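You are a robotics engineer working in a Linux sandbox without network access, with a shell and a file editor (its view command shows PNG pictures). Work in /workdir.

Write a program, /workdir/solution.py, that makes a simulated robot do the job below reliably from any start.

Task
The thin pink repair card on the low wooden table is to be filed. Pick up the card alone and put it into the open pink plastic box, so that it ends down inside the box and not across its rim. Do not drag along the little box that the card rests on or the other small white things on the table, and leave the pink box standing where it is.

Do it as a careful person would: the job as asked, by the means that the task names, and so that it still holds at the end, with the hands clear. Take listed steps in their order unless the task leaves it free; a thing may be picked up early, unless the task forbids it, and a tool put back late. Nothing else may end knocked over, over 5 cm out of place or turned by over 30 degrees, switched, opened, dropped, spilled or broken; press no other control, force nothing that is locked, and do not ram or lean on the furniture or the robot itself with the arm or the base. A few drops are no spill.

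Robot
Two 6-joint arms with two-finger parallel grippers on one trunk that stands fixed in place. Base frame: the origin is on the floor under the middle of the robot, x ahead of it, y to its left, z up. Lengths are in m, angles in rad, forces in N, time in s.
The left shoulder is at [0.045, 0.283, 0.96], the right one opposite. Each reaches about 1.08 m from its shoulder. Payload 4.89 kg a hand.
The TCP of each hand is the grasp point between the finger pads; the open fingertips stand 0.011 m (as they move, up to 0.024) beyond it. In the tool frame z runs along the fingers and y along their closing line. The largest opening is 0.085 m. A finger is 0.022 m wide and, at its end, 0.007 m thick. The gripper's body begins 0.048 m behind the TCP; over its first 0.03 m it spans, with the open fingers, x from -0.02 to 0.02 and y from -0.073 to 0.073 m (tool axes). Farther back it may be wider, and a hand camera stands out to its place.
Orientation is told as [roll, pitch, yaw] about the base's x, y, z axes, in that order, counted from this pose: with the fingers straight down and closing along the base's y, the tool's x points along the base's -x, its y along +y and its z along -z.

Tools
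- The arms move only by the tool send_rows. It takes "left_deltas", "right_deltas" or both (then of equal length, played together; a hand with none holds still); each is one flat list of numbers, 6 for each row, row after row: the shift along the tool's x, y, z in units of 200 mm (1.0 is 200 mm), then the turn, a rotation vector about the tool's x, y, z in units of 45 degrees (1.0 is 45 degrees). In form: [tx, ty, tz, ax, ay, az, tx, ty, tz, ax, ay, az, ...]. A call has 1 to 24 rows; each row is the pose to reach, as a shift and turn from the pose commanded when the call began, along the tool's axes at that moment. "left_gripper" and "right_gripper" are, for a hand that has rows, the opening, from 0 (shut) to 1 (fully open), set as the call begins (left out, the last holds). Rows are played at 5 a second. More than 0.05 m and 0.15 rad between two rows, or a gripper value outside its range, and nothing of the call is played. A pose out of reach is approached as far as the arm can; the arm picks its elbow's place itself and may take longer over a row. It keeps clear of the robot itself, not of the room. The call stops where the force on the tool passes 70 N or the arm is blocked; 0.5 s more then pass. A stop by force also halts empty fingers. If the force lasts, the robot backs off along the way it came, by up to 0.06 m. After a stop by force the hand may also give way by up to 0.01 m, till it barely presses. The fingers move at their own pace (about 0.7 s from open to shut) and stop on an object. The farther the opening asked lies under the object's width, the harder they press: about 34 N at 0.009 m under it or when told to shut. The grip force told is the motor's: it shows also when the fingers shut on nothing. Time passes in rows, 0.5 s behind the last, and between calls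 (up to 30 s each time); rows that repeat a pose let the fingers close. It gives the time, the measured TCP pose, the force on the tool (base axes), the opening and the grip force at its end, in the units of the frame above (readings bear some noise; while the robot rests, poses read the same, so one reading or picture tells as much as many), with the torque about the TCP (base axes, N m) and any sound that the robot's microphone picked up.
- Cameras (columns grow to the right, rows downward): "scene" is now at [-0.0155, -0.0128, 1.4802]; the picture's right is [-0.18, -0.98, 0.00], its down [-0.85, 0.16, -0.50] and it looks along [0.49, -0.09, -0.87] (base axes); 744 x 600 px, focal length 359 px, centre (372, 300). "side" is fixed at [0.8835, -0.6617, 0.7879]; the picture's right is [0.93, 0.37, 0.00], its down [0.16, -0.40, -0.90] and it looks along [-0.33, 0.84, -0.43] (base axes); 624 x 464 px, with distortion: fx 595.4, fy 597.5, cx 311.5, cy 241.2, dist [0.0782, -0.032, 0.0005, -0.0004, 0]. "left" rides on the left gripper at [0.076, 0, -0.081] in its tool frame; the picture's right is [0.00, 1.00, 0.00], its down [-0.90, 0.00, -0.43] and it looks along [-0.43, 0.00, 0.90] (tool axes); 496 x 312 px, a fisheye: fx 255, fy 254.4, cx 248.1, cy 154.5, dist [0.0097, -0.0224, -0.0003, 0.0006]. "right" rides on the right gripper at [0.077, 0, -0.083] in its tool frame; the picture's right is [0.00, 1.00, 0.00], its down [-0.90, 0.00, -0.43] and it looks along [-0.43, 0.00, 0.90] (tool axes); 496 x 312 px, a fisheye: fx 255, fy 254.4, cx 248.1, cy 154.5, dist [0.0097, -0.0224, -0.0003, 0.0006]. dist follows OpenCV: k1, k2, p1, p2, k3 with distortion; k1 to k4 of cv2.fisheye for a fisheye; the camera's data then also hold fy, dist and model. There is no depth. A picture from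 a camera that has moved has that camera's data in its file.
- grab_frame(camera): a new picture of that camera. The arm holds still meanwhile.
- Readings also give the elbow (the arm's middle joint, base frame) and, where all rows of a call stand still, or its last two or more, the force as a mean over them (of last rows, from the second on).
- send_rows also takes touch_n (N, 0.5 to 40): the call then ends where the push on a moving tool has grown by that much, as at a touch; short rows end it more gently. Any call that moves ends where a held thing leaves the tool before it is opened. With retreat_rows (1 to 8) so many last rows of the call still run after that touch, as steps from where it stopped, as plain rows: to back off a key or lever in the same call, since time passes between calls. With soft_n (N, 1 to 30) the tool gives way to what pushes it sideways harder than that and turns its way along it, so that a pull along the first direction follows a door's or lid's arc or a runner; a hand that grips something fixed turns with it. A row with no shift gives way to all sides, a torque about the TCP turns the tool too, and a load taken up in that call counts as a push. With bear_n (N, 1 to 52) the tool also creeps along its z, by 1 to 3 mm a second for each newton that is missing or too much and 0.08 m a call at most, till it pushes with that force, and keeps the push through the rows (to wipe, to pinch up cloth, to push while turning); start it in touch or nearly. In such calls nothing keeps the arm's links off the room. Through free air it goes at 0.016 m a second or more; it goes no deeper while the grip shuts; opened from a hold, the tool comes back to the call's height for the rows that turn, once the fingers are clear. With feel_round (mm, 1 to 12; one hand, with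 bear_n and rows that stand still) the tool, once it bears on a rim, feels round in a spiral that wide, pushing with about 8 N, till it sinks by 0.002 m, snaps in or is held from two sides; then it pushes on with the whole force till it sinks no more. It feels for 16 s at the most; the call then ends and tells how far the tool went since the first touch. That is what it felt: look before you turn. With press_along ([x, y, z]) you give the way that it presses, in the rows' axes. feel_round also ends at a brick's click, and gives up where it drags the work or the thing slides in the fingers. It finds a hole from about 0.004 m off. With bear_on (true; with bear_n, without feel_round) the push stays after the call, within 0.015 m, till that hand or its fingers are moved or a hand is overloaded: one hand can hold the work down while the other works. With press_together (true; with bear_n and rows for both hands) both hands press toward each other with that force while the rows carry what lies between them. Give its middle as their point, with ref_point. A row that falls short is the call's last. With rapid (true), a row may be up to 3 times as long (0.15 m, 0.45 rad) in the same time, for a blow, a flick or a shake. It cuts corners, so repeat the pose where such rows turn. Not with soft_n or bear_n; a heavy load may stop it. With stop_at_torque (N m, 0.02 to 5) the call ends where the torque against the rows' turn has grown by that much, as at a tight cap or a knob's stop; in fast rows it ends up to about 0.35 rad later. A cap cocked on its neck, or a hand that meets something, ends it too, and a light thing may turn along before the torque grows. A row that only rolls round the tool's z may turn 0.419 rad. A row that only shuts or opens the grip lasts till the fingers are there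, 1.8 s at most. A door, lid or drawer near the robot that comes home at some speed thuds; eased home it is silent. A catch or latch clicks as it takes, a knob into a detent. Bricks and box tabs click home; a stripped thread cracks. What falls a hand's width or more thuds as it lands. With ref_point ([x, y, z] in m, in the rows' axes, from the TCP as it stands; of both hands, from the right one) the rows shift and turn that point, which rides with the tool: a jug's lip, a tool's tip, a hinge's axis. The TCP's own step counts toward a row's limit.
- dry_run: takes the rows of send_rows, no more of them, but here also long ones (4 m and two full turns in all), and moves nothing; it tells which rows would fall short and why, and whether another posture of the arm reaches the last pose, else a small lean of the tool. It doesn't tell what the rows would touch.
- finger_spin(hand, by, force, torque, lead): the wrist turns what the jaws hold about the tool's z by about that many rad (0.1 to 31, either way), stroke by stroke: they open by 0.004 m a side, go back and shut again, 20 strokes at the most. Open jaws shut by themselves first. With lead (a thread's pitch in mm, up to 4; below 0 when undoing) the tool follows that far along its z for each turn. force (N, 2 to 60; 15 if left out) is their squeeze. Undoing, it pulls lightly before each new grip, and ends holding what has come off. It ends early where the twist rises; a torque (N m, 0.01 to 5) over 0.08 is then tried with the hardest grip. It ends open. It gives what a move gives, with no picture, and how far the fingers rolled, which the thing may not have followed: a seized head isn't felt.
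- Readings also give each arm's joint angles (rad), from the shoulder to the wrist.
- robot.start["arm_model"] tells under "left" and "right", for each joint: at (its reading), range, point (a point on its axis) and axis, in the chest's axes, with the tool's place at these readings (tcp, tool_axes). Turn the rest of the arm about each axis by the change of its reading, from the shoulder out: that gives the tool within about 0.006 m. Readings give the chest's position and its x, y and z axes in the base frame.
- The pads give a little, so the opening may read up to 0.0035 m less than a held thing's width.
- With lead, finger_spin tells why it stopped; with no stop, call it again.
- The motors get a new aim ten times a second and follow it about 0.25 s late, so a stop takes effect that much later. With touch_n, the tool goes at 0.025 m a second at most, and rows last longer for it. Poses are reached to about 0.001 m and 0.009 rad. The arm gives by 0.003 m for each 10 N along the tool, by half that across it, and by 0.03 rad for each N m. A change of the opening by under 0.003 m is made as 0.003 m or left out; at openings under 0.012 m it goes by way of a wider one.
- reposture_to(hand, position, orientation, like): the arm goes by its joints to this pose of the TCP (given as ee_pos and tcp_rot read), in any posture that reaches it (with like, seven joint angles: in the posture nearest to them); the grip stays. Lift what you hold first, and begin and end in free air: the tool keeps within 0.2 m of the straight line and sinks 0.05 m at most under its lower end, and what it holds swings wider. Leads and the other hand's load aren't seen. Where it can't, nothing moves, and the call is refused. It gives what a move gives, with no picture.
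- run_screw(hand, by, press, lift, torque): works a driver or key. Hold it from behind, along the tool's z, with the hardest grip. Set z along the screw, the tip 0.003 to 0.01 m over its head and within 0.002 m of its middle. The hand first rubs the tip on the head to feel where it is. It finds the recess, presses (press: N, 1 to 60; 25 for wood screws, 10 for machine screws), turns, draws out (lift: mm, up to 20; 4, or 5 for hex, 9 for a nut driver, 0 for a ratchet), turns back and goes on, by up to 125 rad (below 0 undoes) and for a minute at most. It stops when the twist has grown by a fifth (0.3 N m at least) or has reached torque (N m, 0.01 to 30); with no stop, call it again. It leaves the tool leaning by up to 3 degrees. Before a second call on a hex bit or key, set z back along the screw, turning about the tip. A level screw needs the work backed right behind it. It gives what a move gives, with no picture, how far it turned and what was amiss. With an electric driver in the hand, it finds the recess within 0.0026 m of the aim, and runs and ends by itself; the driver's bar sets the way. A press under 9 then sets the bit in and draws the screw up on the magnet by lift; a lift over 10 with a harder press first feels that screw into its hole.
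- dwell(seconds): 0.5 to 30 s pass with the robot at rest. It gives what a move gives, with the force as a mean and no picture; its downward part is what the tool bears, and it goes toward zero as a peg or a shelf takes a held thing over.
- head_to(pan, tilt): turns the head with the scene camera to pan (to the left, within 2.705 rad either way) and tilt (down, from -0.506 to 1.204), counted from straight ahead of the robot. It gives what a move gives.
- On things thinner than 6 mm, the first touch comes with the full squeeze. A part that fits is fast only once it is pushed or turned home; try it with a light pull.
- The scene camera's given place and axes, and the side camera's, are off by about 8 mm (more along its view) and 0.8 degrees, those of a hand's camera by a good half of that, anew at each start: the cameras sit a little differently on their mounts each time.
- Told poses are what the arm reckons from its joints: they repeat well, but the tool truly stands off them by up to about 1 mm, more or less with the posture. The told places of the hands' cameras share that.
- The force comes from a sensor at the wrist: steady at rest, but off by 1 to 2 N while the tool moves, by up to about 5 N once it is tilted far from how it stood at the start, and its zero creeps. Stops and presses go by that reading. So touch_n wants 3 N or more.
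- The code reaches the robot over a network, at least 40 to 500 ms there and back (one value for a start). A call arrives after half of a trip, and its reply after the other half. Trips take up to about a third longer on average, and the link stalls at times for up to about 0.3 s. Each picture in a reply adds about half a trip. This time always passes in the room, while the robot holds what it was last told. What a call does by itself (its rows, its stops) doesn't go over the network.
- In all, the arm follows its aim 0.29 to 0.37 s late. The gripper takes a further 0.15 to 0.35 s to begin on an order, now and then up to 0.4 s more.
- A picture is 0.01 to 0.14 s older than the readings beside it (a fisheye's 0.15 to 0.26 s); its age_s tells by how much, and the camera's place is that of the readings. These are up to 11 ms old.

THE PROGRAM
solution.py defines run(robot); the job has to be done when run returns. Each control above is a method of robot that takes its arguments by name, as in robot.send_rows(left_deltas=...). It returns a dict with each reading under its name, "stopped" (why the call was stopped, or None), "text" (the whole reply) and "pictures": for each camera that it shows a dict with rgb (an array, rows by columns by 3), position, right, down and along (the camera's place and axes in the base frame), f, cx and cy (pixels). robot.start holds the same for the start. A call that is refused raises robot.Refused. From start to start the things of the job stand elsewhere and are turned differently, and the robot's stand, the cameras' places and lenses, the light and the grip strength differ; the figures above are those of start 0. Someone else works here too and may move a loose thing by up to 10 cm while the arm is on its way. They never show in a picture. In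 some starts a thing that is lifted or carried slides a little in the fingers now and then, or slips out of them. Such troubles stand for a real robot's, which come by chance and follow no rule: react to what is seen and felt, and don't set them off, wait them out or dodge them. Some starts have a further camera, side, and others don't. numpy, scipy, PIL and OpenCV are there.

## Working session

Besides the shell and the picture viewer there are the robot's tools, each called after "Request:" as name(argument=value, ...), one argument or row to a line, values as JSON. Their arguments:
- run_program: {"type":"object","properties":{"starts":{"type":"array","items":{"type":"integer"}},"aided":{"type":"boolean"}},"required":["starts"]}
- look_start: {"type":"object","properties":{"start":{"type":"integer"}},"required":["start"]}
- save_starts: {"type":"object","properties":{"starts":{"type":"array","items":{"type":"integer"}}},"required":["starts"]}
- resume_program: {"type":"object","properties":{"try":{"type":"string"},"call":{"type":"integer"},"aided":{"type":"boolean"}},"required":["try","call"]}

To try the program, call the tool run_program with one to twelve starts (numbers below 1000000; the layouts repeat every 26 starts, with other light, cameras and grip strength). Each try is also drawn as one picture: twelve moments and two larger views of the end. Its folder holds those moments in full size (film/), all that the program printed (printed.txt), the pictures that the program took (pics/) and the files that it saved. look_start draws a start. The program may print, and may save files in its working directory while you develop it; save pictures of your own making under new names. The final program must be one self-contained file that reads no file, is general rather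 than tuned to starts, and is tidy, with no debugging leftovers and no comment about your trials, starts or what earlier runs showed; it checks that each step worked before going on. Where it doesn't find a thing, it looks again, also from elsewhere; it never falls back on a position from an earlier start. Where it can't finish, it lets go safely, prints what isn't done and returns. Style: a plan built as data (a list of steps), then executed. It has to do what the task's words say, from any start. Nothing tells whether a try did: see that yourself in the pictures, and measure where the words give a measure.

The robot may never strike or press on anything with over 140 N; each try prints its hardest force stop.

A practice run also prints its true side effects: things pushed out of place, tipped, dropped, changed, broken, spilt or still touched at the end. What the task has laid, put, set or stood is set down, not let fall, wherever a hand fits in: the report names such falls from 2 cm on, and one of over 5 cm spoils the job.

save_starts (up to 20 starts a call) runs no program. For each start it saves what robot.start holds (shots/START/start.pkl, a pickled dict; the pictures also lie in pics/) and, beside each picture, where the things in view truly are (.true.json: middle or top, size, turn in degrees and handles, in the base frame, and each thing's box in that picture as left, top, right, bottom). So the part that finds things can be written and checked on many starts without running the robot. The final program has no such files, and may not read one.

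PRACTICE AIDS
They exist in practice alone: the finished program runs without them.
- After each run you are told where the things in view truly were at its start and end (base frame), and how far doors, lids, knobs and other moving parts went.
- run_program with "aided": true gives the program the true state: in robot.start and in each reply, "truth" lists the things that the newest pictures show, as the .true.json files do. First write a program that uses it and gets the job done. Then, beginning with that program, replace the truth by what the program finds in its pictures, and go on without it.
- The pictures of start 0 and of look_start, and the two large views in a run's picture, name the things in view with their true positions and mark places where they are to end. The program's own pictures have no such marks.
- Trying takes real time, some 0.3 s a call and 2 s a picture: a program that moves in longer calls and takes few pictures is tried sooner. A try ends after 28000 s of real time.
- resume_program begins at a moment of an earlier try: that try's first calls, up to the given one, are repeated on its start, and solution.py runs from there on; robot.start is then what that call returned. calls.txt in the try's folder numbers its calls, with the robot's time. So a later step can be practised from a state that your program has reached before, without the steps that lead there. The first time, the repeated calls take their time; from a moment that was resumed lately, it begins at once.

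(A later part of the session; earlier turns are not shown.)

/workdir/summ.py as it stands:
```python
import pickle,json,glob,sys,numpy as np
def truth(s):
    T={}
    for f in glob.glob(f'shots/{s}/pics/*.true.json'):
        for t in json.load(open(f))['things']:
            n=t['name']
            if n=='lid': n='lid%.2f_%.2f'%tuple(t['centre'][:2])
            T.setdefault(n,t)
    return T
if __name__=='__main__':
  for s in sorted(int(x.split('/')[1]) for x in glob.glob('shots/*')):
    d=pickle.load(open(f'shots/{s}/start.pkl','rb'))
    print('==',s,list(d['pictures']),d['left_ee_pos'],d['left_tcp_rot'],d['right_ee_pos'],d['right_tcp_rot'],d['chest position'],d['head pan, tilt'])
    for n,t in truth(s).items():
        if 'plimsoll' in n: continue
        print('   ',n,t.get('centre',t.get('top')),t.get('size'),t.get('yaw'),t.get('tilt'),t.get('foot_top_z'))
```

View /workdir/m_side.png

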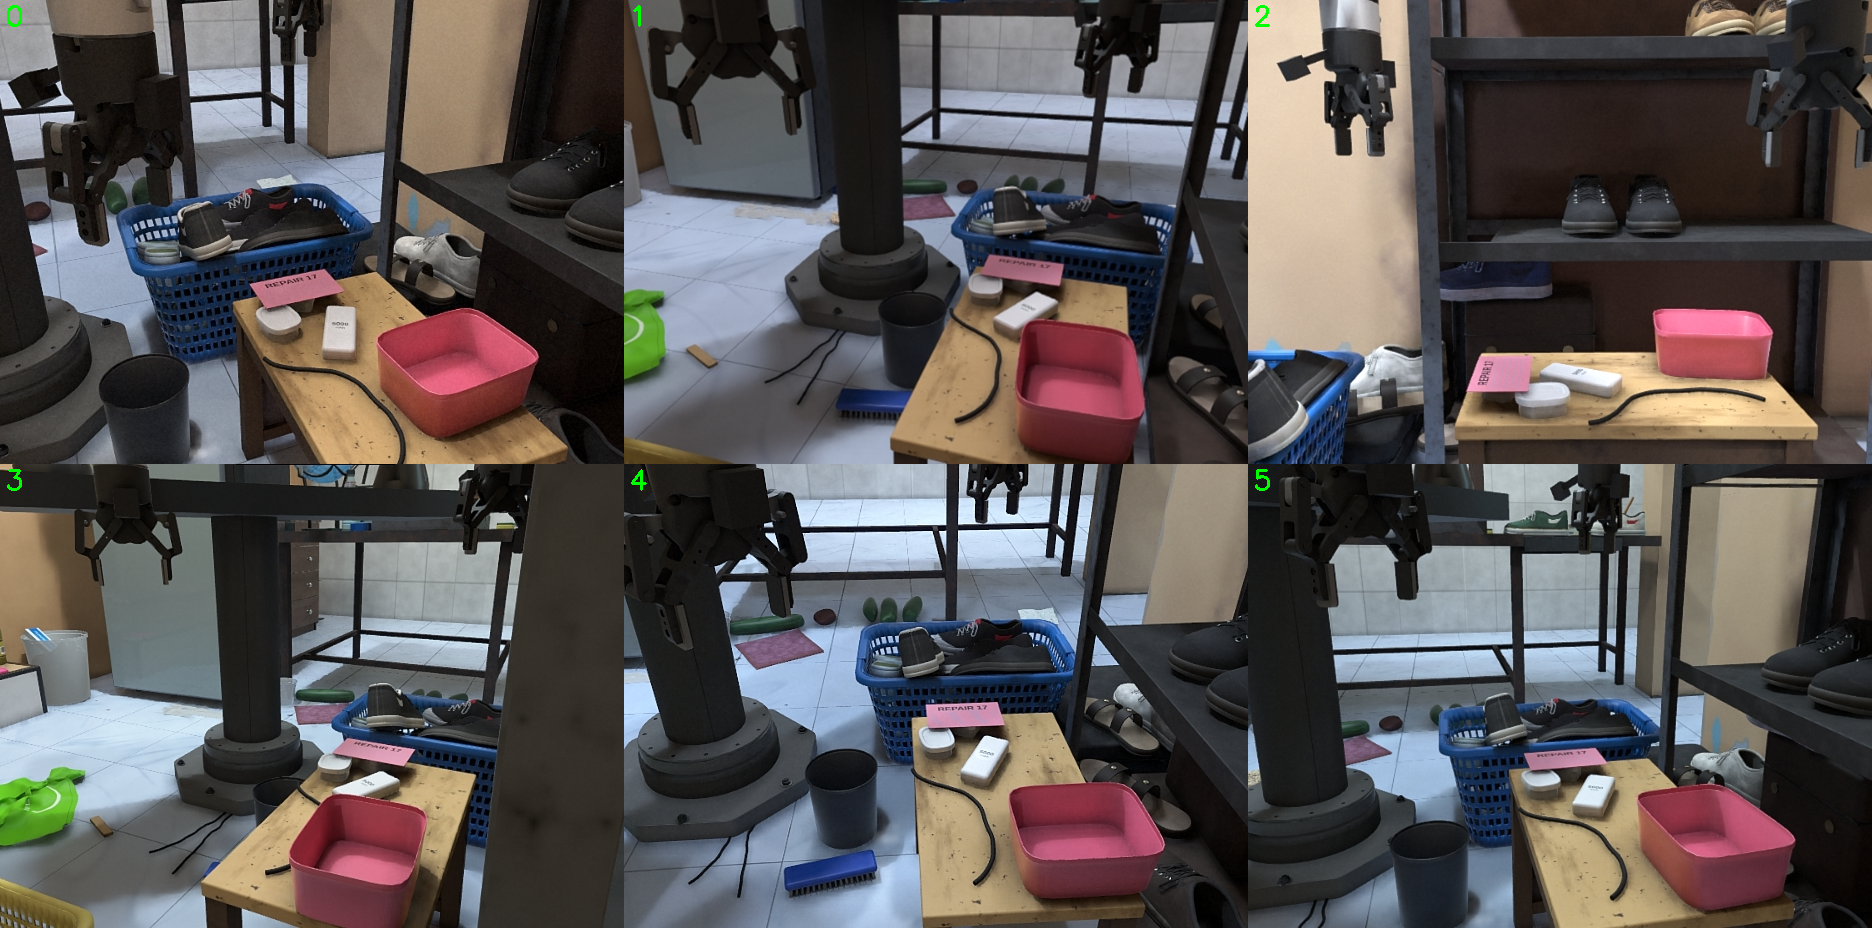

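View /workdir/m_left.png

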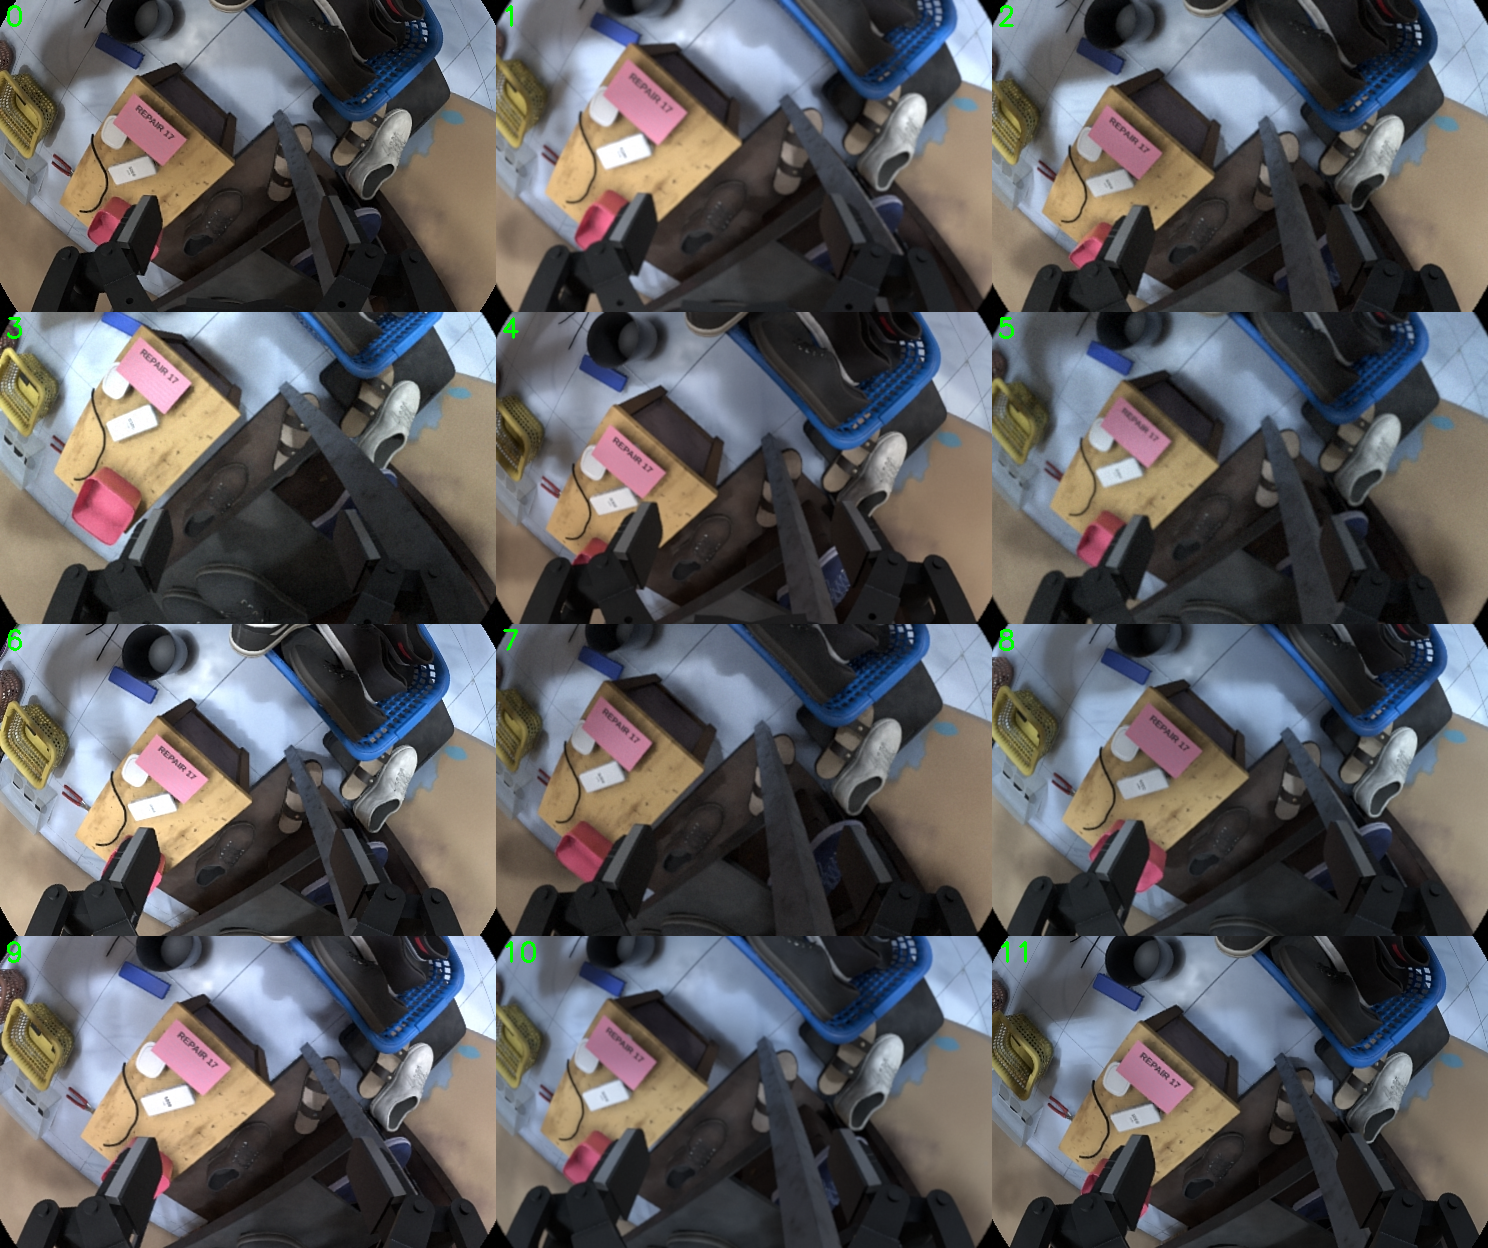

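View /workdir/m_scene.png

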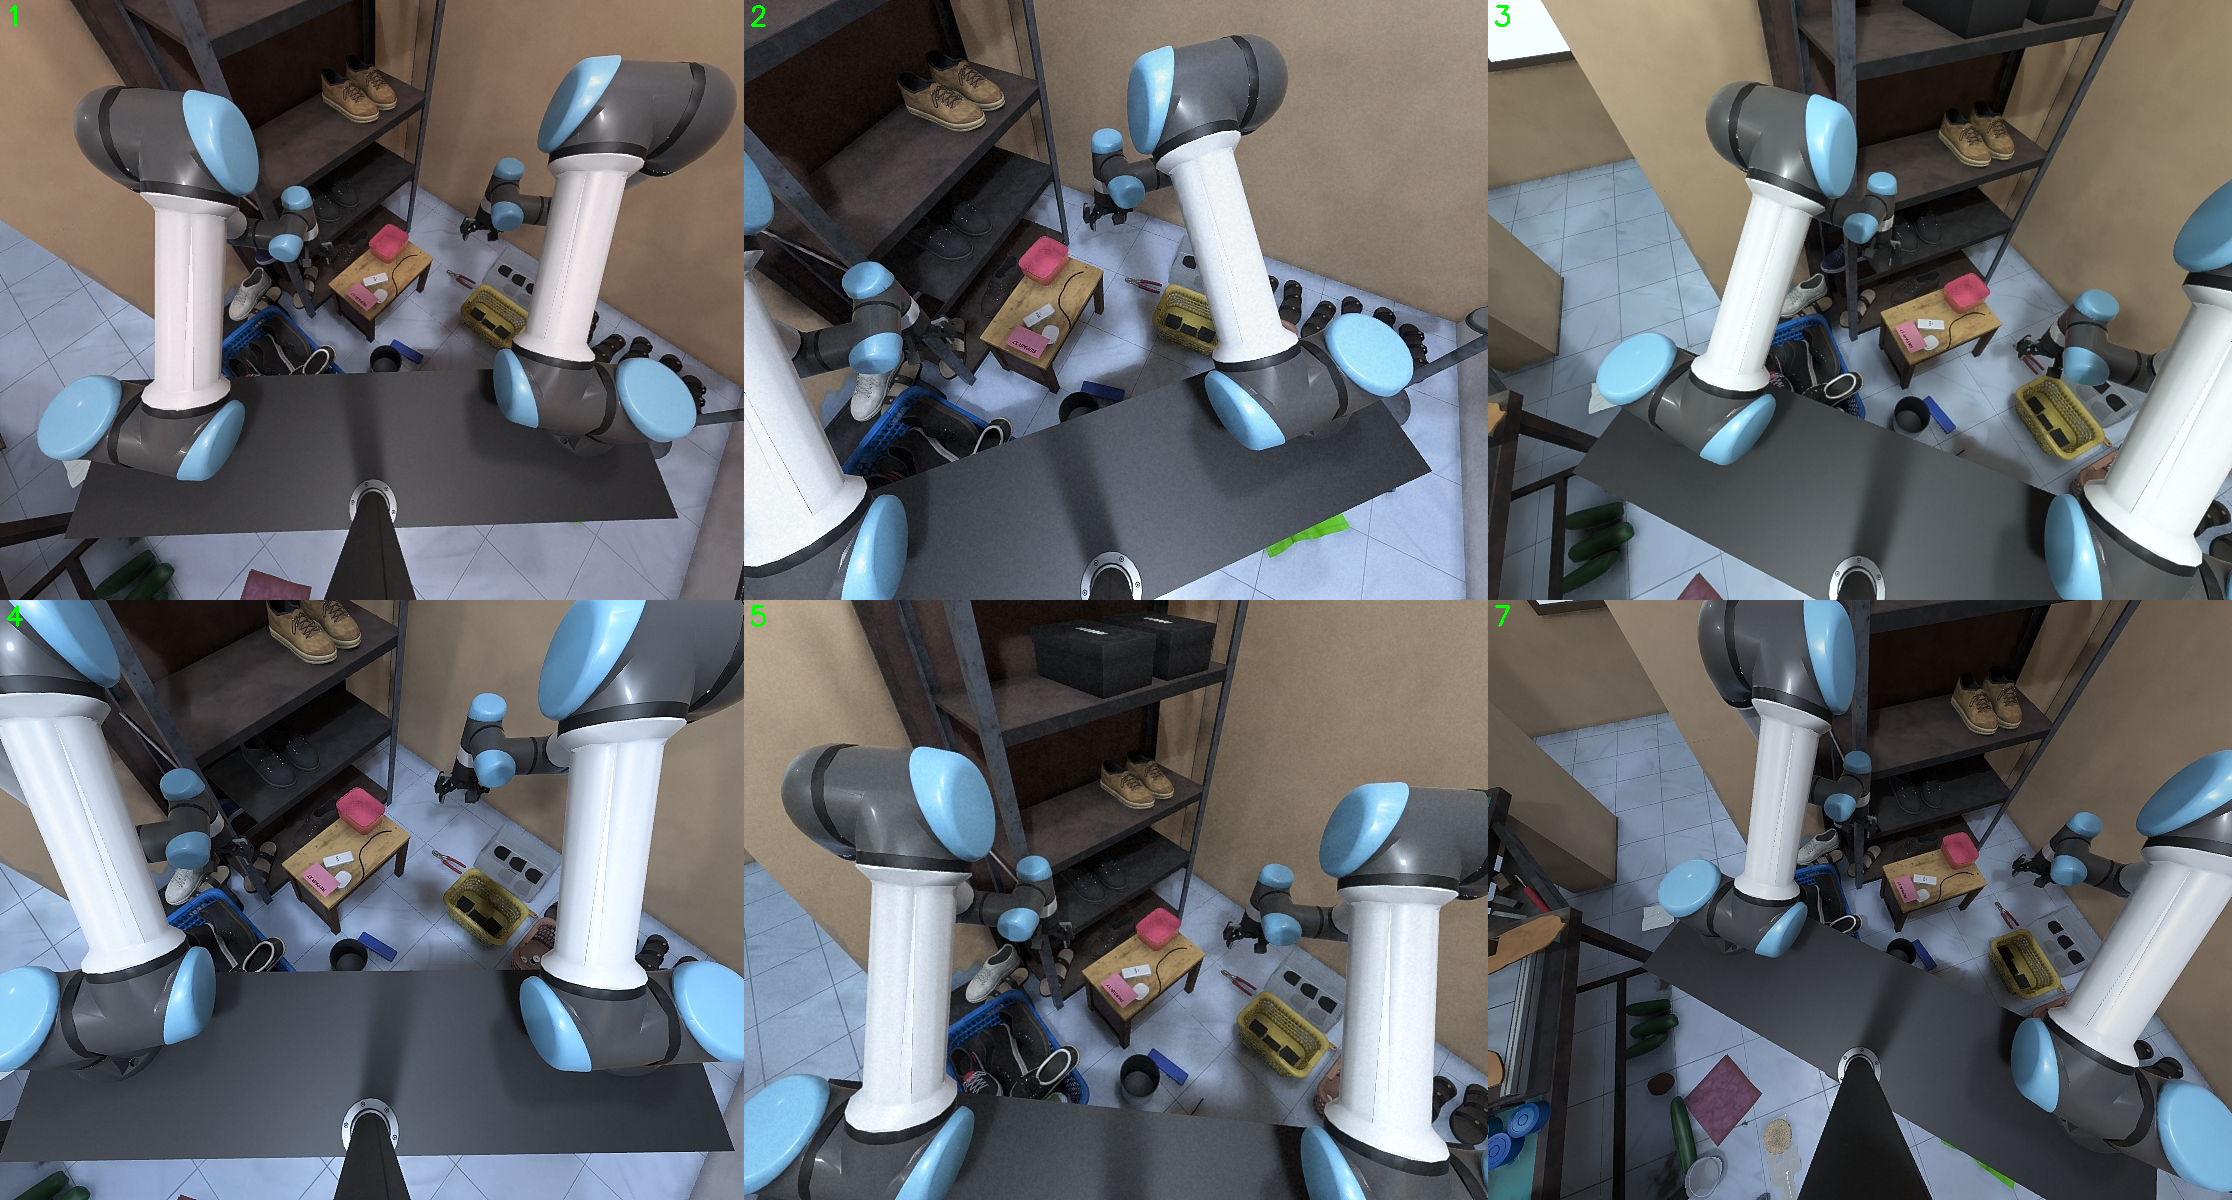

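Request:
save_starts(
  starts=[16,17,18,19,20,21,22,23,24,25],
)

```text
shots/16: start.pkl, pics/000_scene.true.json, pics/000_right.true.json, pics/000_left.true.json, pics/000_side.true.json
shots/17: start.pkl, pics/000_scene.true.json, pics/000_right.true.json, pics/000_left.true.json, pics/000_side.true.json
shots/18: start.pkl, pics/000_scene.true.json, pics/000_right.true.json, pics/000_left.true.json, pics/000_side.true.json
shots/19: start.pkl, pics/000_scene.true.json, pics/000_right.true.json, pics/000_left.true.json, pics/000_side.true.json
shots/20: start.pkl, pics/000_scene.true.json, pics/000_right.true.json, pics/000_left.true.json, pics/000_side.true.json
shots/21: start.pkl, pics/000_scene.true.json, pics/000_right.true.json, pics/000_left.true.json, pics/000_side.true.json
shots/22: start.pkl, pics/000_scene.true.json, pics/000_right.true.json, pics/000_left.true.json, pics/000_side.true.json
shots/23: start.pkl, pics/000_scene.true.json, pics/000_right.true.json, pics/000_left.true.json, pics/000_side.true.json
shots/24: start.pkl, pics/000_scene.true.json, pics/000_right.true.json, pics/000_left.true.json, pics/000_side.true.json
shots/25: start.pkl, pics/000_scene.true.json, pics/000_right.true.json, pics/000_left.true.json, pics/000_side.true.json
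```

```bash
cd /workdir; cat > cam.py <<'E'
import numpy as np, cv2, pickle
def project(c,P):
    P=np.asarray(P,float); d=P-np.asarray(c['position'])
    x,y,z=d@np.asarray(c['right']),d@np.asarray(c['down']),d@np.asarray(c['along'])
    m=c.get('model'); f=c['f']; fy=c.get('fy',f)
    if m=='fisheye':
        r=np.hypot(x,y)+1e-12; t=np.arctan2(r,z); k=c['dist']
        td=t*(1+k[0]*t**2+k[1]*t**4+k[2]*t**6+k[3]*t**8)
        a,b=x/r*td,y/r*td
    else:
        a,b=x/z,y/z
        if m=='radial':
            k1,k2,p1,p2,k3=c['dist']; r2=a*a+b*b; g=1+k1*r2+k2*r2**2+k3*r2**3
            a,b=a*g+2*p1*a*b+p2*(r2+2*a*a), b*g+p1*(r2+2*b*b)+2*p2*a*b
    return np.stack([f*a+c['cx'],fy*b+c['cy']],-1)
def ray(c,px):
    px=np.asarray(px,float).reshape(-1,1,2); m=c.get('model'); f=c['f']; fy=c.get('fy',f)
    K=np.array([[f,0,c['cx']],[0,fy,c['cy']],[0,0,1]])
    if m=='fisheye': n=cv2.fisheye.undistortPoints(px,K,np.asarray(c['dist'],float))
    else: n=cv2.undistortPoints(px,K,np.asarray(c.get('dist',[0,0,0,0,0]),float))
    n=n.reshape(-1,2)
    d=n[:,:1]*np.asarray(c['right'])+n[:,1:]*np.asarray(c['down'])+np.asarray(c['along'])
    return d/np.linalg.norm(d,axis=1,keepdims=True)
def onz(c,px,z):
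    d=ray(c,px); p=np.asarray(c['position']); return p+d*((z-p[2])/d[:,2:])
U=np.array([1,1,0])/2**.5; V=np.array([1,-1,0])/2**.5
def ortho(c,o,z,ur=(-.15,.25),vr=(-.1,.45),res=0.0005):
    u=np.arange(ur[1],ur[0],-res); v=np.arange(vr[0],vr[1],res)
    P=np.array([o[0],o[1],z])+u[:,None,None]*U+v[None,:,None]*V
    q=project(c,P).astype(np.float32)
    im=cv2.remap(np.ascontiguousarray(c['rgb'][:,:,::-1]),q[...,0],q[...,1],cv2.INTER_CUBIC)
    for uu in np.arange(np.ceil(ur[0]/.05)*.05,ur[1],.05):
        for vv in np.arange(np.ceil(vr[0]/.05)*.05,vr[1],.05):
            cv2.drawMarker(im,(int((vv-vr[0])/res),int((ur[1]-uu)/res)),(0,255,0) if abs(uu)+abs(vv)>1e-6 else (255,0,0),0,8)
    return im
def load(s): return pickle.load(open(f'shots/{s}/start.pkl','rb'))
E
python3 - <<'E'
from cam import *
from summ import truth
for s in range(26):
    d=load(s);T=truth(s); c=np.array(T['index card']['centre']); b=np.array(T['pink box']['top'])
    print(s,list(d['pictures']),c,T['index card']['yaw'],b,T['pink box']['yaw'],'uv %.3f %.3f'%((b-c)@U,(b-c)@V),'r %.3f'%np.hypot(b[0]-.06,b[1]+.42))
ims=[]
for s,cm in((3,'left'),(1,'left'),(2,'side'),(4,'side')):
    d=load(s);T=truth(s)
    ims.append(ortho(d['pictures'][cm],T['index card']['centre'],0.30,res=0.0007))
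cv2.imwrite('o.png',np.vstack([np.hstack(ims[:2]),np.hstack(ims[2:])]))
E
```

```text
0 ['scene', 'right', 'left', 'side'] [0.577 0.061 0.33 ] 45.0 [ 0.832 -0.051  0.304] 50.0 uv 0.101 0.260 r 0.856
1 ['scene', 'right', 'left', 'side'] [0.612 0.026 0.33 ] 45.0 [ 0.882 -0.101  0.304] -41.0 uv 0.101 0.281 r 0.882
2 ['scene', 'right', 'left', 'side'] [0.577 0.061 0.33 ] 45.0 [ 0.873 -0.074  0.304] 129.0 uv 0.114 0.305 r 0.884
3 ['scene', 'right', 'left', 'side'] [0.648 0.061 0.33 ] 45.0 [ 0.926 -0.098  0.304] 139.0 uv 0.084 0.309 r 0.924
4 ['scene', 'right', 'left', 'side'] [0.612 0.167 0.33 ] 45.0 [0.907 0.026 0.304] 46.0 uv 0.109 0.308 r 0.957
5 ['scene', 'right', 'left', 'side'] [0.648 0.061 0.33 ] 45.0 [ 0.936 -0.078  0.304] -41.0 uv 0.105 0.302 r 0.940
6 ['scene', 'right', 'left', 'side'] [0.612 0.096 0.33 ] 45.0 [ 0.882 -0.048  0.304] 143.0 uv 0.089 0.293 r 0.902
7 ['scene', 'right', 'left', 'side'] [0.612 0.096 0.33 ] 45.0 [ 0.913 -0.056  0.304] -137.0 uv 0.105 0.320 r 0.927
8 ['scene', 'right', 'left', 'side'] [0.577 0.061 0.33 ] 45.0 [ 0.853 -0.067  0.304] 45.0 uv 0.105 0.286 r 0.868
9 ['scene', 'right', 'left', 'side'] [0.648 0.061 0.33 ] 45.0 [ 0.926 -0.103  0.304] -46.0 uv 0.081 0.313 r 0.922
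10 ['scene', 'right', 'left', 'side'] [0.612 0.026 0.33 ] 45.0 [ 0.886 -0.11   0.304] -47.0 uv 0.098 0.290 r 0.882
11 ['scene', 'right', 'left', 'side'] [0.577 0.132 0.33 ] 45.0 [ 0.882 -0.027  0.304] -128.0 uv 0.103 0.328 r 0.911
12 ['scene', 'right', 'left', 'side'] [0.577 0.132 0.33 ] 45.0 [ 0.852 -0.005  0.304] -132.0 uv 0.098 0.291 r 0.894
13 ['scene', 'right', 'left', 'side'] [0.612 0.096 0.33 ] 45.0 [ 0.88  -0.009  0.304] 134.0 uv 0.115 0.264 r 0.917
14 ['scene', 'right', 'left', 'side'] [0.577 0.061 0.33 ] 45.0 [ 0.831 -0.06   0.304] 135.0 uv 0.094 0.265 r 0.851
15 ['scene', 'right', 'left', 'side'] [0.648 0.061 0.33 ] 45.0 [ 0.907 -0.064  0.304] 141.0 uv 0.095 0.272 r 0.919
16 ['scene', 'right', 'left', 'side'] [0.612 0.096 0.33 ] 45.0 [ 0.907 -0.052  0.304] 47.0 uv 0.104 0.313 r 0.923
17 ['scene', 'right', 'left', 'side'] [0.648 0.061 0.33 ] 45.0 [ 0.902 -0.06   0.304] 135.0 uv 0.094 0.265 r 0.916
18 ['scene', 'right', 'left', 'side'] [0.577 0.132 0.33 ] 45.0 [0.831 0.011 0.304] 135.0 uv 0.094 0.265 r 0.883
19 ['scene', 'right', 'left', 'side'] [0.612 0.096 0.33 ] 45.0 [ 0.866 -0.025  0.304] 135.0 uv 0.094 0.265 r 0.898
20 ['scene', 'right', 'left', 'side'] [0.577 0.132 0.33 ] 45.0 [0.831 0.01  0.304] 135.0 uv 0.093 0.266 r 0.883
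21 ['scene', 'right', 'left', 'side'] [0.612 0.096 0.33 ] 45.0 [ 0.866 -0.025  0.304] 135.0 uv 0.094 0.265 r 0.898
22 ['scene', 'right', 'left', 'side'] [0.577 0.132 0.33 ] 45.0 [0.831 0.01  0.304] 135.0 uv 0.093 0.266 r 0.883
23 ['scene', 'right', 'left', 'side'] [0.612 0.096 0.33 ] 45.0 [ 0.866 -0.025  0.304] 135.0 uv 0.094 0.265 r 0.898
24 ['scene', 'right', 'left', 'side'] [0.612 0.096 0.33 ] 45.0 [ 0.866 -0.025  0.304] 135.0 uv 0.094 0.265 r 0.898
25 ['scene', 'right', 'left', 'side'] [0.612 0.096 0.33 ] 45.0 [ 0.866 -0.025  0.304] 135.0 uv 0.094 0.265 r 0.898
```

View /workdir/o.png

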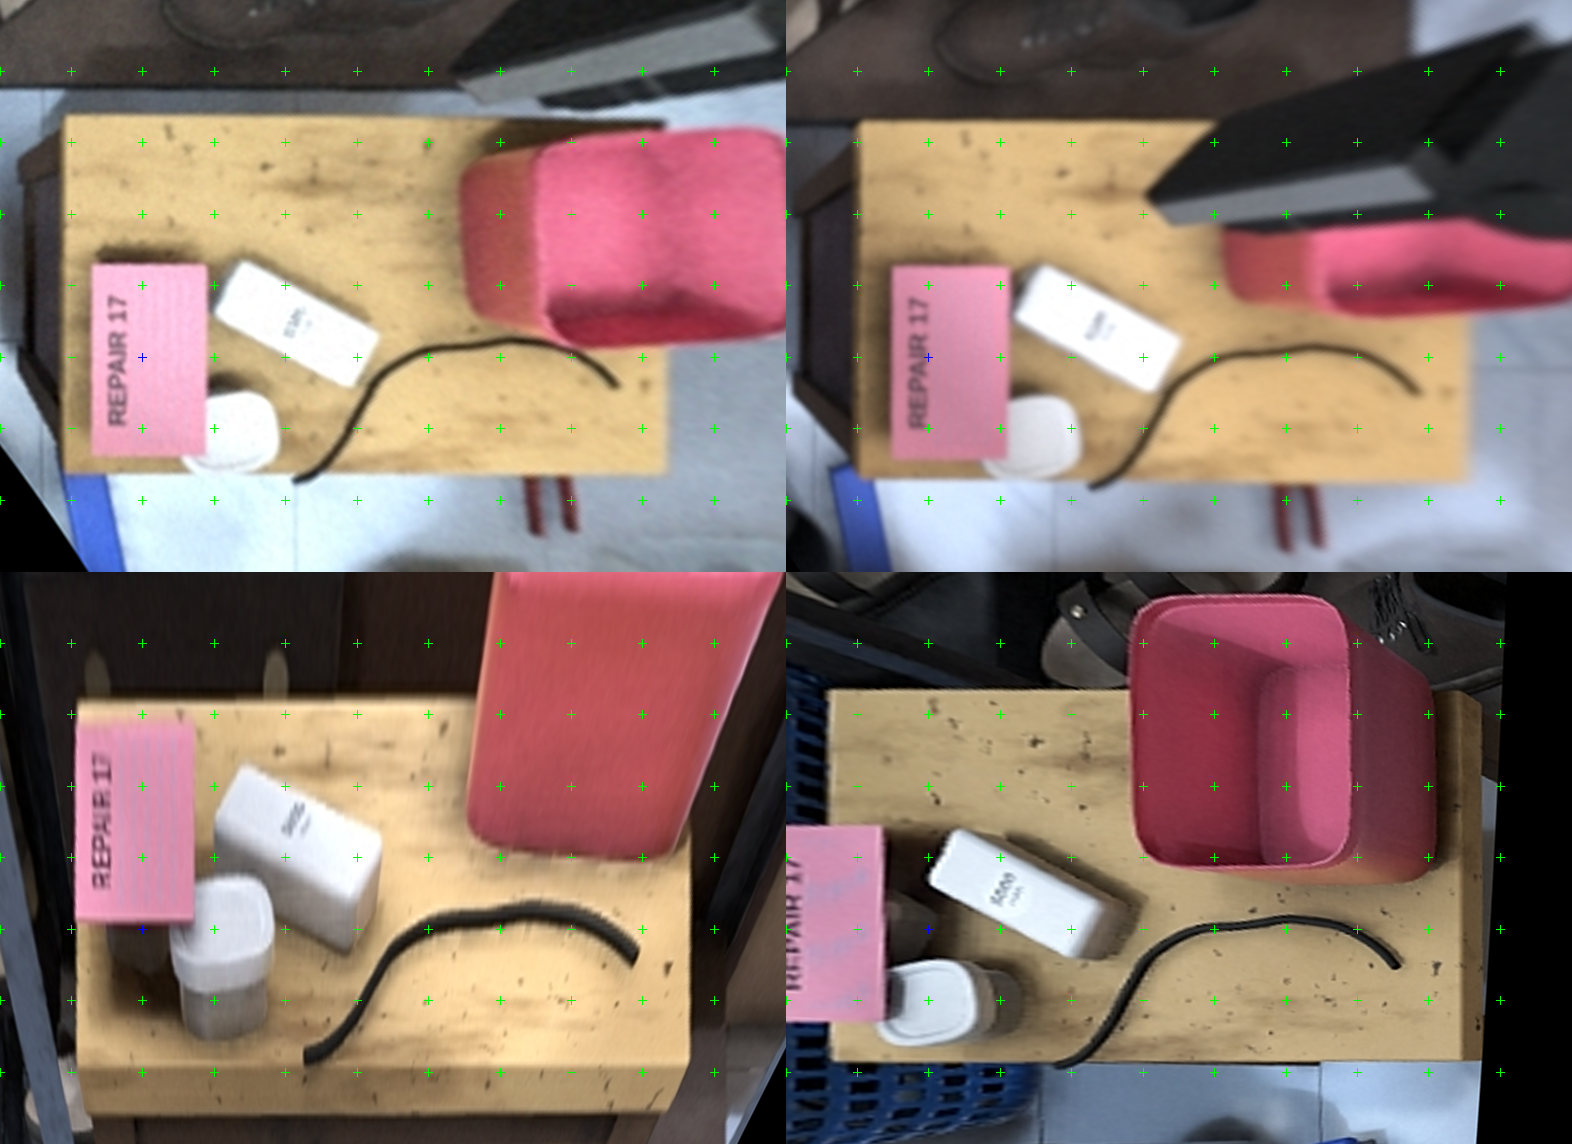

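```bash
cd /workdir; mkdir -p dev; cat > dev/lib.py <<'E'
import numpy as np, pickle, time
from scipy.spatial.transform import Rotation as Rot
R0=np.diag([-1.,1,-1]); UP=np.array([0,0,1.])
U=np.array([1,1,0])/2**.5; V=np.array([1,-1,0])/2**.5
def tool(az,pitch,roll=0.):
    """z at azimuth/pitch (deg); roll 0: camera (x) on the left; roll 90: camera on top; -90 camera below/behind"""
    a,p=np.radians([az,pitch]); z=np.array([np.cos(a)*np.cos(p),np.sin(a)*np.cos(p),-np.sin(p)])
    x=np.array([-np.sin(a),np.cos(a),0]); y=np.cross(z,x)
    return np.c_[x,y,z]@Rot.from_euler('z',roll,degrees=True).as_matrix()
class Arm:
    def __init__(s,robot,side='right'): s.r=robot; s.side=side; s.last=robot.start; s.log=[]
    def pose(s):
        return np.array(s.last[s.side+'_ee_pos']),Rot.from_euler('xyz',s.last[s.side+'_tcp_rot']).as_matrix()@R0
    def go(s,p,R=None,grip=None,step=.04,turn=.13,**kw):
        p=np.asarray(p,float)
        while True:
            p0,Ra=s.pose(); Rb=Ra if R is None else R
            d=Ra.T@(p-p0); w=Rot.from_matrix(Ra.T@Rb).as_rotvec()
            n=max(1,int(np.ceil(max(np.linalg.norm(d)/step,np.linalg.norm(w)/turn))))
            rows=[np.r_[d*k/n/.2,w*k/n/(np.pi/4)] for k in range(1,min(n,24)+1)]
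            a={s.side+'_deltas':[float(x) for x in np.ravel(rows)]}
            if grip is not None: a[s.side+'_gripper']=grip
            s.last=s.r.send_rows(**a,**kw)
            if s.last['stopped']: print('STOP',s.last['stopped']); break
            if n<=24: break
        p0,Ra=s.pose()
        print('go',np.round(p,4),'err',np.round((p0-p)*1e3,1),'rot',np.round(np.degrees(Rot.from_matrix(Ra.T@Rb).as_rotvec()),2),'F',s.last[s.side+'_wrist_force'],'w',s.last[s.side+'_grip_width'],s.last[s.side+'_finger_force'],'q',s.last[s.side+'_joint angles'],list(s.last.get('pictures',{})))
        return s.last
    def grip(s,g,n=6):
        s.last=s.r.send_rows(**{s.side+'_deltas':[0.]*6*n,s.side+'_gripper':g})
        print('grip',g,'F',s.last[s.side+'_wrist_force'],'w',s.last[s.side+'_grip_width'],s.last[s.side+'_finger_force'])
    def snap(s,*cams):
        for c in cams:
            o=s.r.grab_frame(camera=c); s.log.append((c,o))
    def save(s,name): pickle.dump(s.log,open(name,'wb'))
def thing(robot,name):
    T=robot.start['truth']
    if isinstance(T,dict): T=T.get('things',T)
    return [t for t in T if t['name']==name][0]
E
cat > dev/e1.py <<'E'
def run(robot):
    print(robot.start['truth'])
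    a=Arm(robot); c=np.array(thing(robot,'index card')['centre']); b=np.array(thing(robot,'pink box')['top'])
    a.go(c-.02*U+[0,0,.2],tool(45,90,-90)); print(a.last['text']); a.snap('right'); print(a.log[-1][1]['text'],list(a.log[-1][1]))
    a.go(b-.12*U+[0,0,.2],tool(30,65,0)); a.snap('right')
    a.go(b-.06*U+[0,0,.2],tool(30,65,90)); a.snap('right')
    a.go(c-.12*U+[0,0,.12],tool(45,45,0)); a.snap('right')
    a.go(c-.12*U+[0,0,.05],tool(45,15,0),grip=0); a.snap('right','side','left','scene')
    a.go(c-.12*U+[0,0,.05],tool(45,15,0),grip=.25); a.grip(.25); a.snap('right','side','left')
    a.go(c-.12*U+[0,0,.05],tool(45,15,90),grip=0.);a.grip(0); a.snap('right','side','left')
    a.save('e1.pkl')
E
cat dev/lib.py dev/e1.py > solution.py
```

```text
(no output)
```

Request:
run_program(
  starts=[0],
  aided=true,
)

```text
start 0: the program ran to its end; ended at 27 s after 23 calls; force stops 0; side effects: none; picture: runs/003_start0/film.png
truly, at the start (base frame, m): index card middle [0.577, 0.061, 0.33], turned 45.0 degrees; pink box top [0.832, -0.051, 0.304], turned 50.0 degrees; black cable middle [0.717, -0.111, 0.303]; lid middle [0.58, -0.014, 0.322], turned 145.0 degrees; lid middle [0.577, 0.061, 0.324], turned 15.0 degrees; empty earphone case middle [0.58, -0.014, 0.312], turned 145.0 degrees; empty tack box middle [0.577, 0.061, 0.313], turned 15.0 degrees; power bank middle [0.668, 0.002, 0.311], turned 17.0 degrees; black plimsoll middle [0.426, 0.388, 0.25], turned -136.0 degrees; pink lunch box middle [0.832, -0.051, 0.334], turned 50.0 degrees
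truly, at the end (base frame, m): index card middle [0.577, 0.061, 0.33], turned 45.0 degrees; pink box top [0.832, -0.051, 0.304], turned 50.0 degrees; lid middle [0.58, -0.014, 0.322], turned 145.0 degrees; empty earphone case middle [0.58, -0.014, 0.312], turned 145.0 degrees; lid middle [0.577, 0.061, 0.324], turned 15.0 degrees; empty tack box middle [0.577, 0.061, 0.313], turned 15.0 degrees; power bank middle [0.668, 0.002, 0.311], turned 17.0 degrees; black cable middle [0.717, -0.111, 0.303]; low wooden table top [0.721, -0.028, 0.3], turned 45.0 degrees; pink lunch box middle [0.832, -0.051, 0.334], turned 50.0 degrees; black tub middle [0.346, -0.033, 0.079], turned 45.0 degrees; grey running shoe middle [0.269, 0.281, 0.287], turned 130.0 degrees; blue scrubbing brush middle [0.428, -0.142, 0.017], turned 57.0 degrees; black plimsoll middle [0.426, 0.388, 0.25], turned -136.0 degrees
25]}, {'name': 'power bank', 'centre': [0.668, 0.002, 0.311], 'size': [0.045, 0.11, 0.022], 'yaw': 17.0, 'tilt': 0, 'foot_top_z': [0.3, 0.322]}, {'name': 'black plimsoll', 'centre': [0.426, 0.388, 0.25], 'size': [0.244, 0.092, 0.089], 'yaw': -136.0, 'tilt': 67, 'foot_top_z': [0.187, 0.313]}, {'name': 'pink lunch box', 'centre': [0.832, -0.051, 0.334], 'size': [0.165, 0.132, 0.067], 'yaw': 50.0, 'tilt': 0, 'foot_top_z': [0.3, 0.367]}]
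go [0.5629 0.0469 0.53  ] err [ 0.3  0.  -0.1] rot [-0.23  0.    0.21] F [0.4, 0.3, 0.1] w 0.0853 0.0 q [0.553, 1.183, 0.0, 1.484, 2.669, 1.574, -0.236] []
clock: 2.6
left_ee_pos: [0.5092, 0.2343, 0.6479]
left_tcp_rot: [0.0, 0.0, 0.0]
left_wrist_force: [0.0, 0.1, 0.1]
left_wrist_torque: [-0.02, 0.0, 0.0]
left_grip_width: 0.0853
left_finger_force: 0.1
left_joint angles: [0.112, 0.74, 0.0, 2.194, 2.936, 1.571, 0.113]
left_elbow: [0.3441, 0.3809, 1.2741]
right_ee_pos: [0.5632, 0.0469, 0.5299]
right_tcp_rot: [-0.004, 0.0, 0.789]
right_wrist_force: [0.4, 0.3, 0.1]
right_wrist_torque: [-0.03, 0.05, 0.0]
right_grip_width: 0.0853
right_finger_force: 0.0
right_joint angles: [0.553, 1.183, 0.0, 1.484, 2.669, 1.574, -0.236]
right_elbow: [0.3911, -0.207, 1.121]
right joints allow a turn about the tool's z of: [3.142, -2.793]
chest position: [0.0001, 0.0, 0.96]
chest axes: [[1.0, 0.0001, 0.0], [-0.0001, 1.0, 0.0], [0.0, 0.0, 1.0]]
head pan, tilt: [-0.18, 1.051]
taken ['stopped', 'text', 'taken', 'truth', 'pictures']
go [ 0.7471 -0.1359  0.504 ] err [-0.8 -0.6 -0.4] rot [-0.31 -0.06 -0.27] F [-0.3, -1.3, -2.2] w 0.0853 0.0 q [0.161, 1.342, 0.0, 1.482, 3.229, 1.421, 1.243] []
go [ 0.7896 -0.0934  0.504 ] err [-0.1  0.3 -0.4] rot [-0.07 -0.38 -0.21] F [0.1, -1.2, -1.9] w 0.0853 0.1 q [0.211, 1.398, 0.0, 1.285, 3.107, 1.436, 2.862] []
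go [ 0.4921 -0.0239  0.45  ] err [-1.  -1.3  0.3] rot [-0.08  0.02  0.14] F [-0.3, -2.5, -3.3] w 0.0853 0.1 q [0.394, 1.639, 0.0, 1.777, 4.159, 1.299, 1.283] []
go [ 0.4921 -0.0239  0.38  ] err [ 0.7 -0.4 24.6] rot [-10.2   -0.08   0.03] F [-0.2, -3.3, -4.7] w 0.0 27.2 q [0.34, 1.96, 0.0, 1.431, 4.482, 1.169, 1.37] []
go [ 0.4921 -0.0239  0.38  ] err [ 0.7 -0.4 24.6] rot [-10.2   -0.08   0.03] F [-0.4, -3.5, -4.8] w 0.0207 0.1 q [0.34, 1.96, 0.0, 1.431, 4.482, 1.169, 1.37] []
grip 0.25 F [-0.4, -3.4, -4.8] w 0.0207 0.0
go [ 0.4921 -0.0239  0.38  ] err [ 0.7  0.3 24.5] rot [-7.84  7.62 86.08] F [-0.7, -3.9, -4.8] w 0.0 27.5 q [0.337, 1.962, 0.0, 1.428, 4.48, 1.157, 1.433] []
grip 0 F [-0.5, -3.9, -4.9] w 0.0 27.2
```

```bash
cd /workdir; ls . runs/003_start0 runs/003_start0/pics; cat runs/003_start0/calls.txt | cut -c1-150 | head -40; python3 - <<'E'
import pickle,cv2,numpy as np,glob
L=pickle.load(open(glob.glob('runs/003_start0/**/e1.pkl',recursive=True)[0],'rb'))
ims=[o['pictures'][c]['rgb'][:,:,::-1] for c,o in L if c in('right','left')]
ims=[cv2.resize(i,None,fx=1.3,fy=1.3,interpolation=cv2.INTER_CUBIC) for i in ims]
while len(ims)%3: ims.append(ims[0]*0)
cv2.imwrite('o.png',np.vstack([np.hstack(ims[i:i+3]) for i in range(0,len(ims),3)]))
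ims=[o['pictures'][c]['rgb'][:,:,::-1] for c,o in L if c in('side',)]
ims=[cv2.resize(np.clip(255*(i[100:400,:400]/255)**.6,0,255).astype(np.uint8),None,fx=2.4,fy=2.4,interpolation=cv2.INTER_CUBIC) for i in ims]
cv2.imwrite('o2.png',np.hstack(ims[:2]))
print(L[0][1]['taken'], {k:v for k,v in L[0][1]['pictures']['right'].items() if k!='rgb'})
E
```

```text
.:
cam.py
dev
m_left.png
m_scene.png
m_side.png
mont.py
o.png
pics
runs
shots
solution.py
start0
summ.py

runs/003_start0:
calls.txt
e1.pkl
film
film.png
pics
printed.txt
solution.py

runs/003_start0/pics:
000_left.json
000_left.png
000_right.json
000_right.png
000_scene.json
000_scene.png
000_side.json
000_side.png
002_right.json
002_right.png
005_right.json
005_right.png
007_right.json
007_right.png
010_right.json
010_right.png
012_right.json
012_right.png
013_side.json
013_side.png
014_left.json
014_left.png
015_scene.json
015_scene.png
018_right.json
018_right.png
019_side.json
019_side.png
020_left.json
020_left.png
024_right.json
024_right.png
025_side.json
025_side.png
026_left.json
026_left.png
1 2.6 s send_rows
2 2.7 s grab_frame
3 6.6 s send_rows
4 6.8 s grab_frame
5 10.3 s send_rows
6 10.5 s grab_frame
7 14.2 s send_rows
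8 14.3 s grab_frame
9 16.6 s send_rows
10 16.9 s grab_frame
11 17.1 s grab_frame
12 17.4 s grab_frame
13 17.6 s grab_frame
14 19.4 s send_rows
15 21.4 s send_rows
16 21.6 s grab_frame
17 21.9 s grab_frame
18 22.1 s grab_frame
19 23.9 s send_rows
20 25.9 s send_rows
21 26.1 s grab_frame
22 26.3 s grab_frame
23 26.6 s grab_frame
 {'position': array([ 0.5075, -0.0074,  0.6123]), 'right': array([-0.7084,  0.7058, -0.0039]), 'down': array([0.6352, 0.6399, 0.4325]), 'along': array([ 0.3077,  0.3038, -0.9016]), 'f': 255.0, 'cx': 248.1, 'cy': 154.5, 'fy': 254.4, 'dist': array([ 0.0097, -0.0224, -0.0003,  0.0006]), 'model': 'fisheye', 'age_s': 0.193}
```

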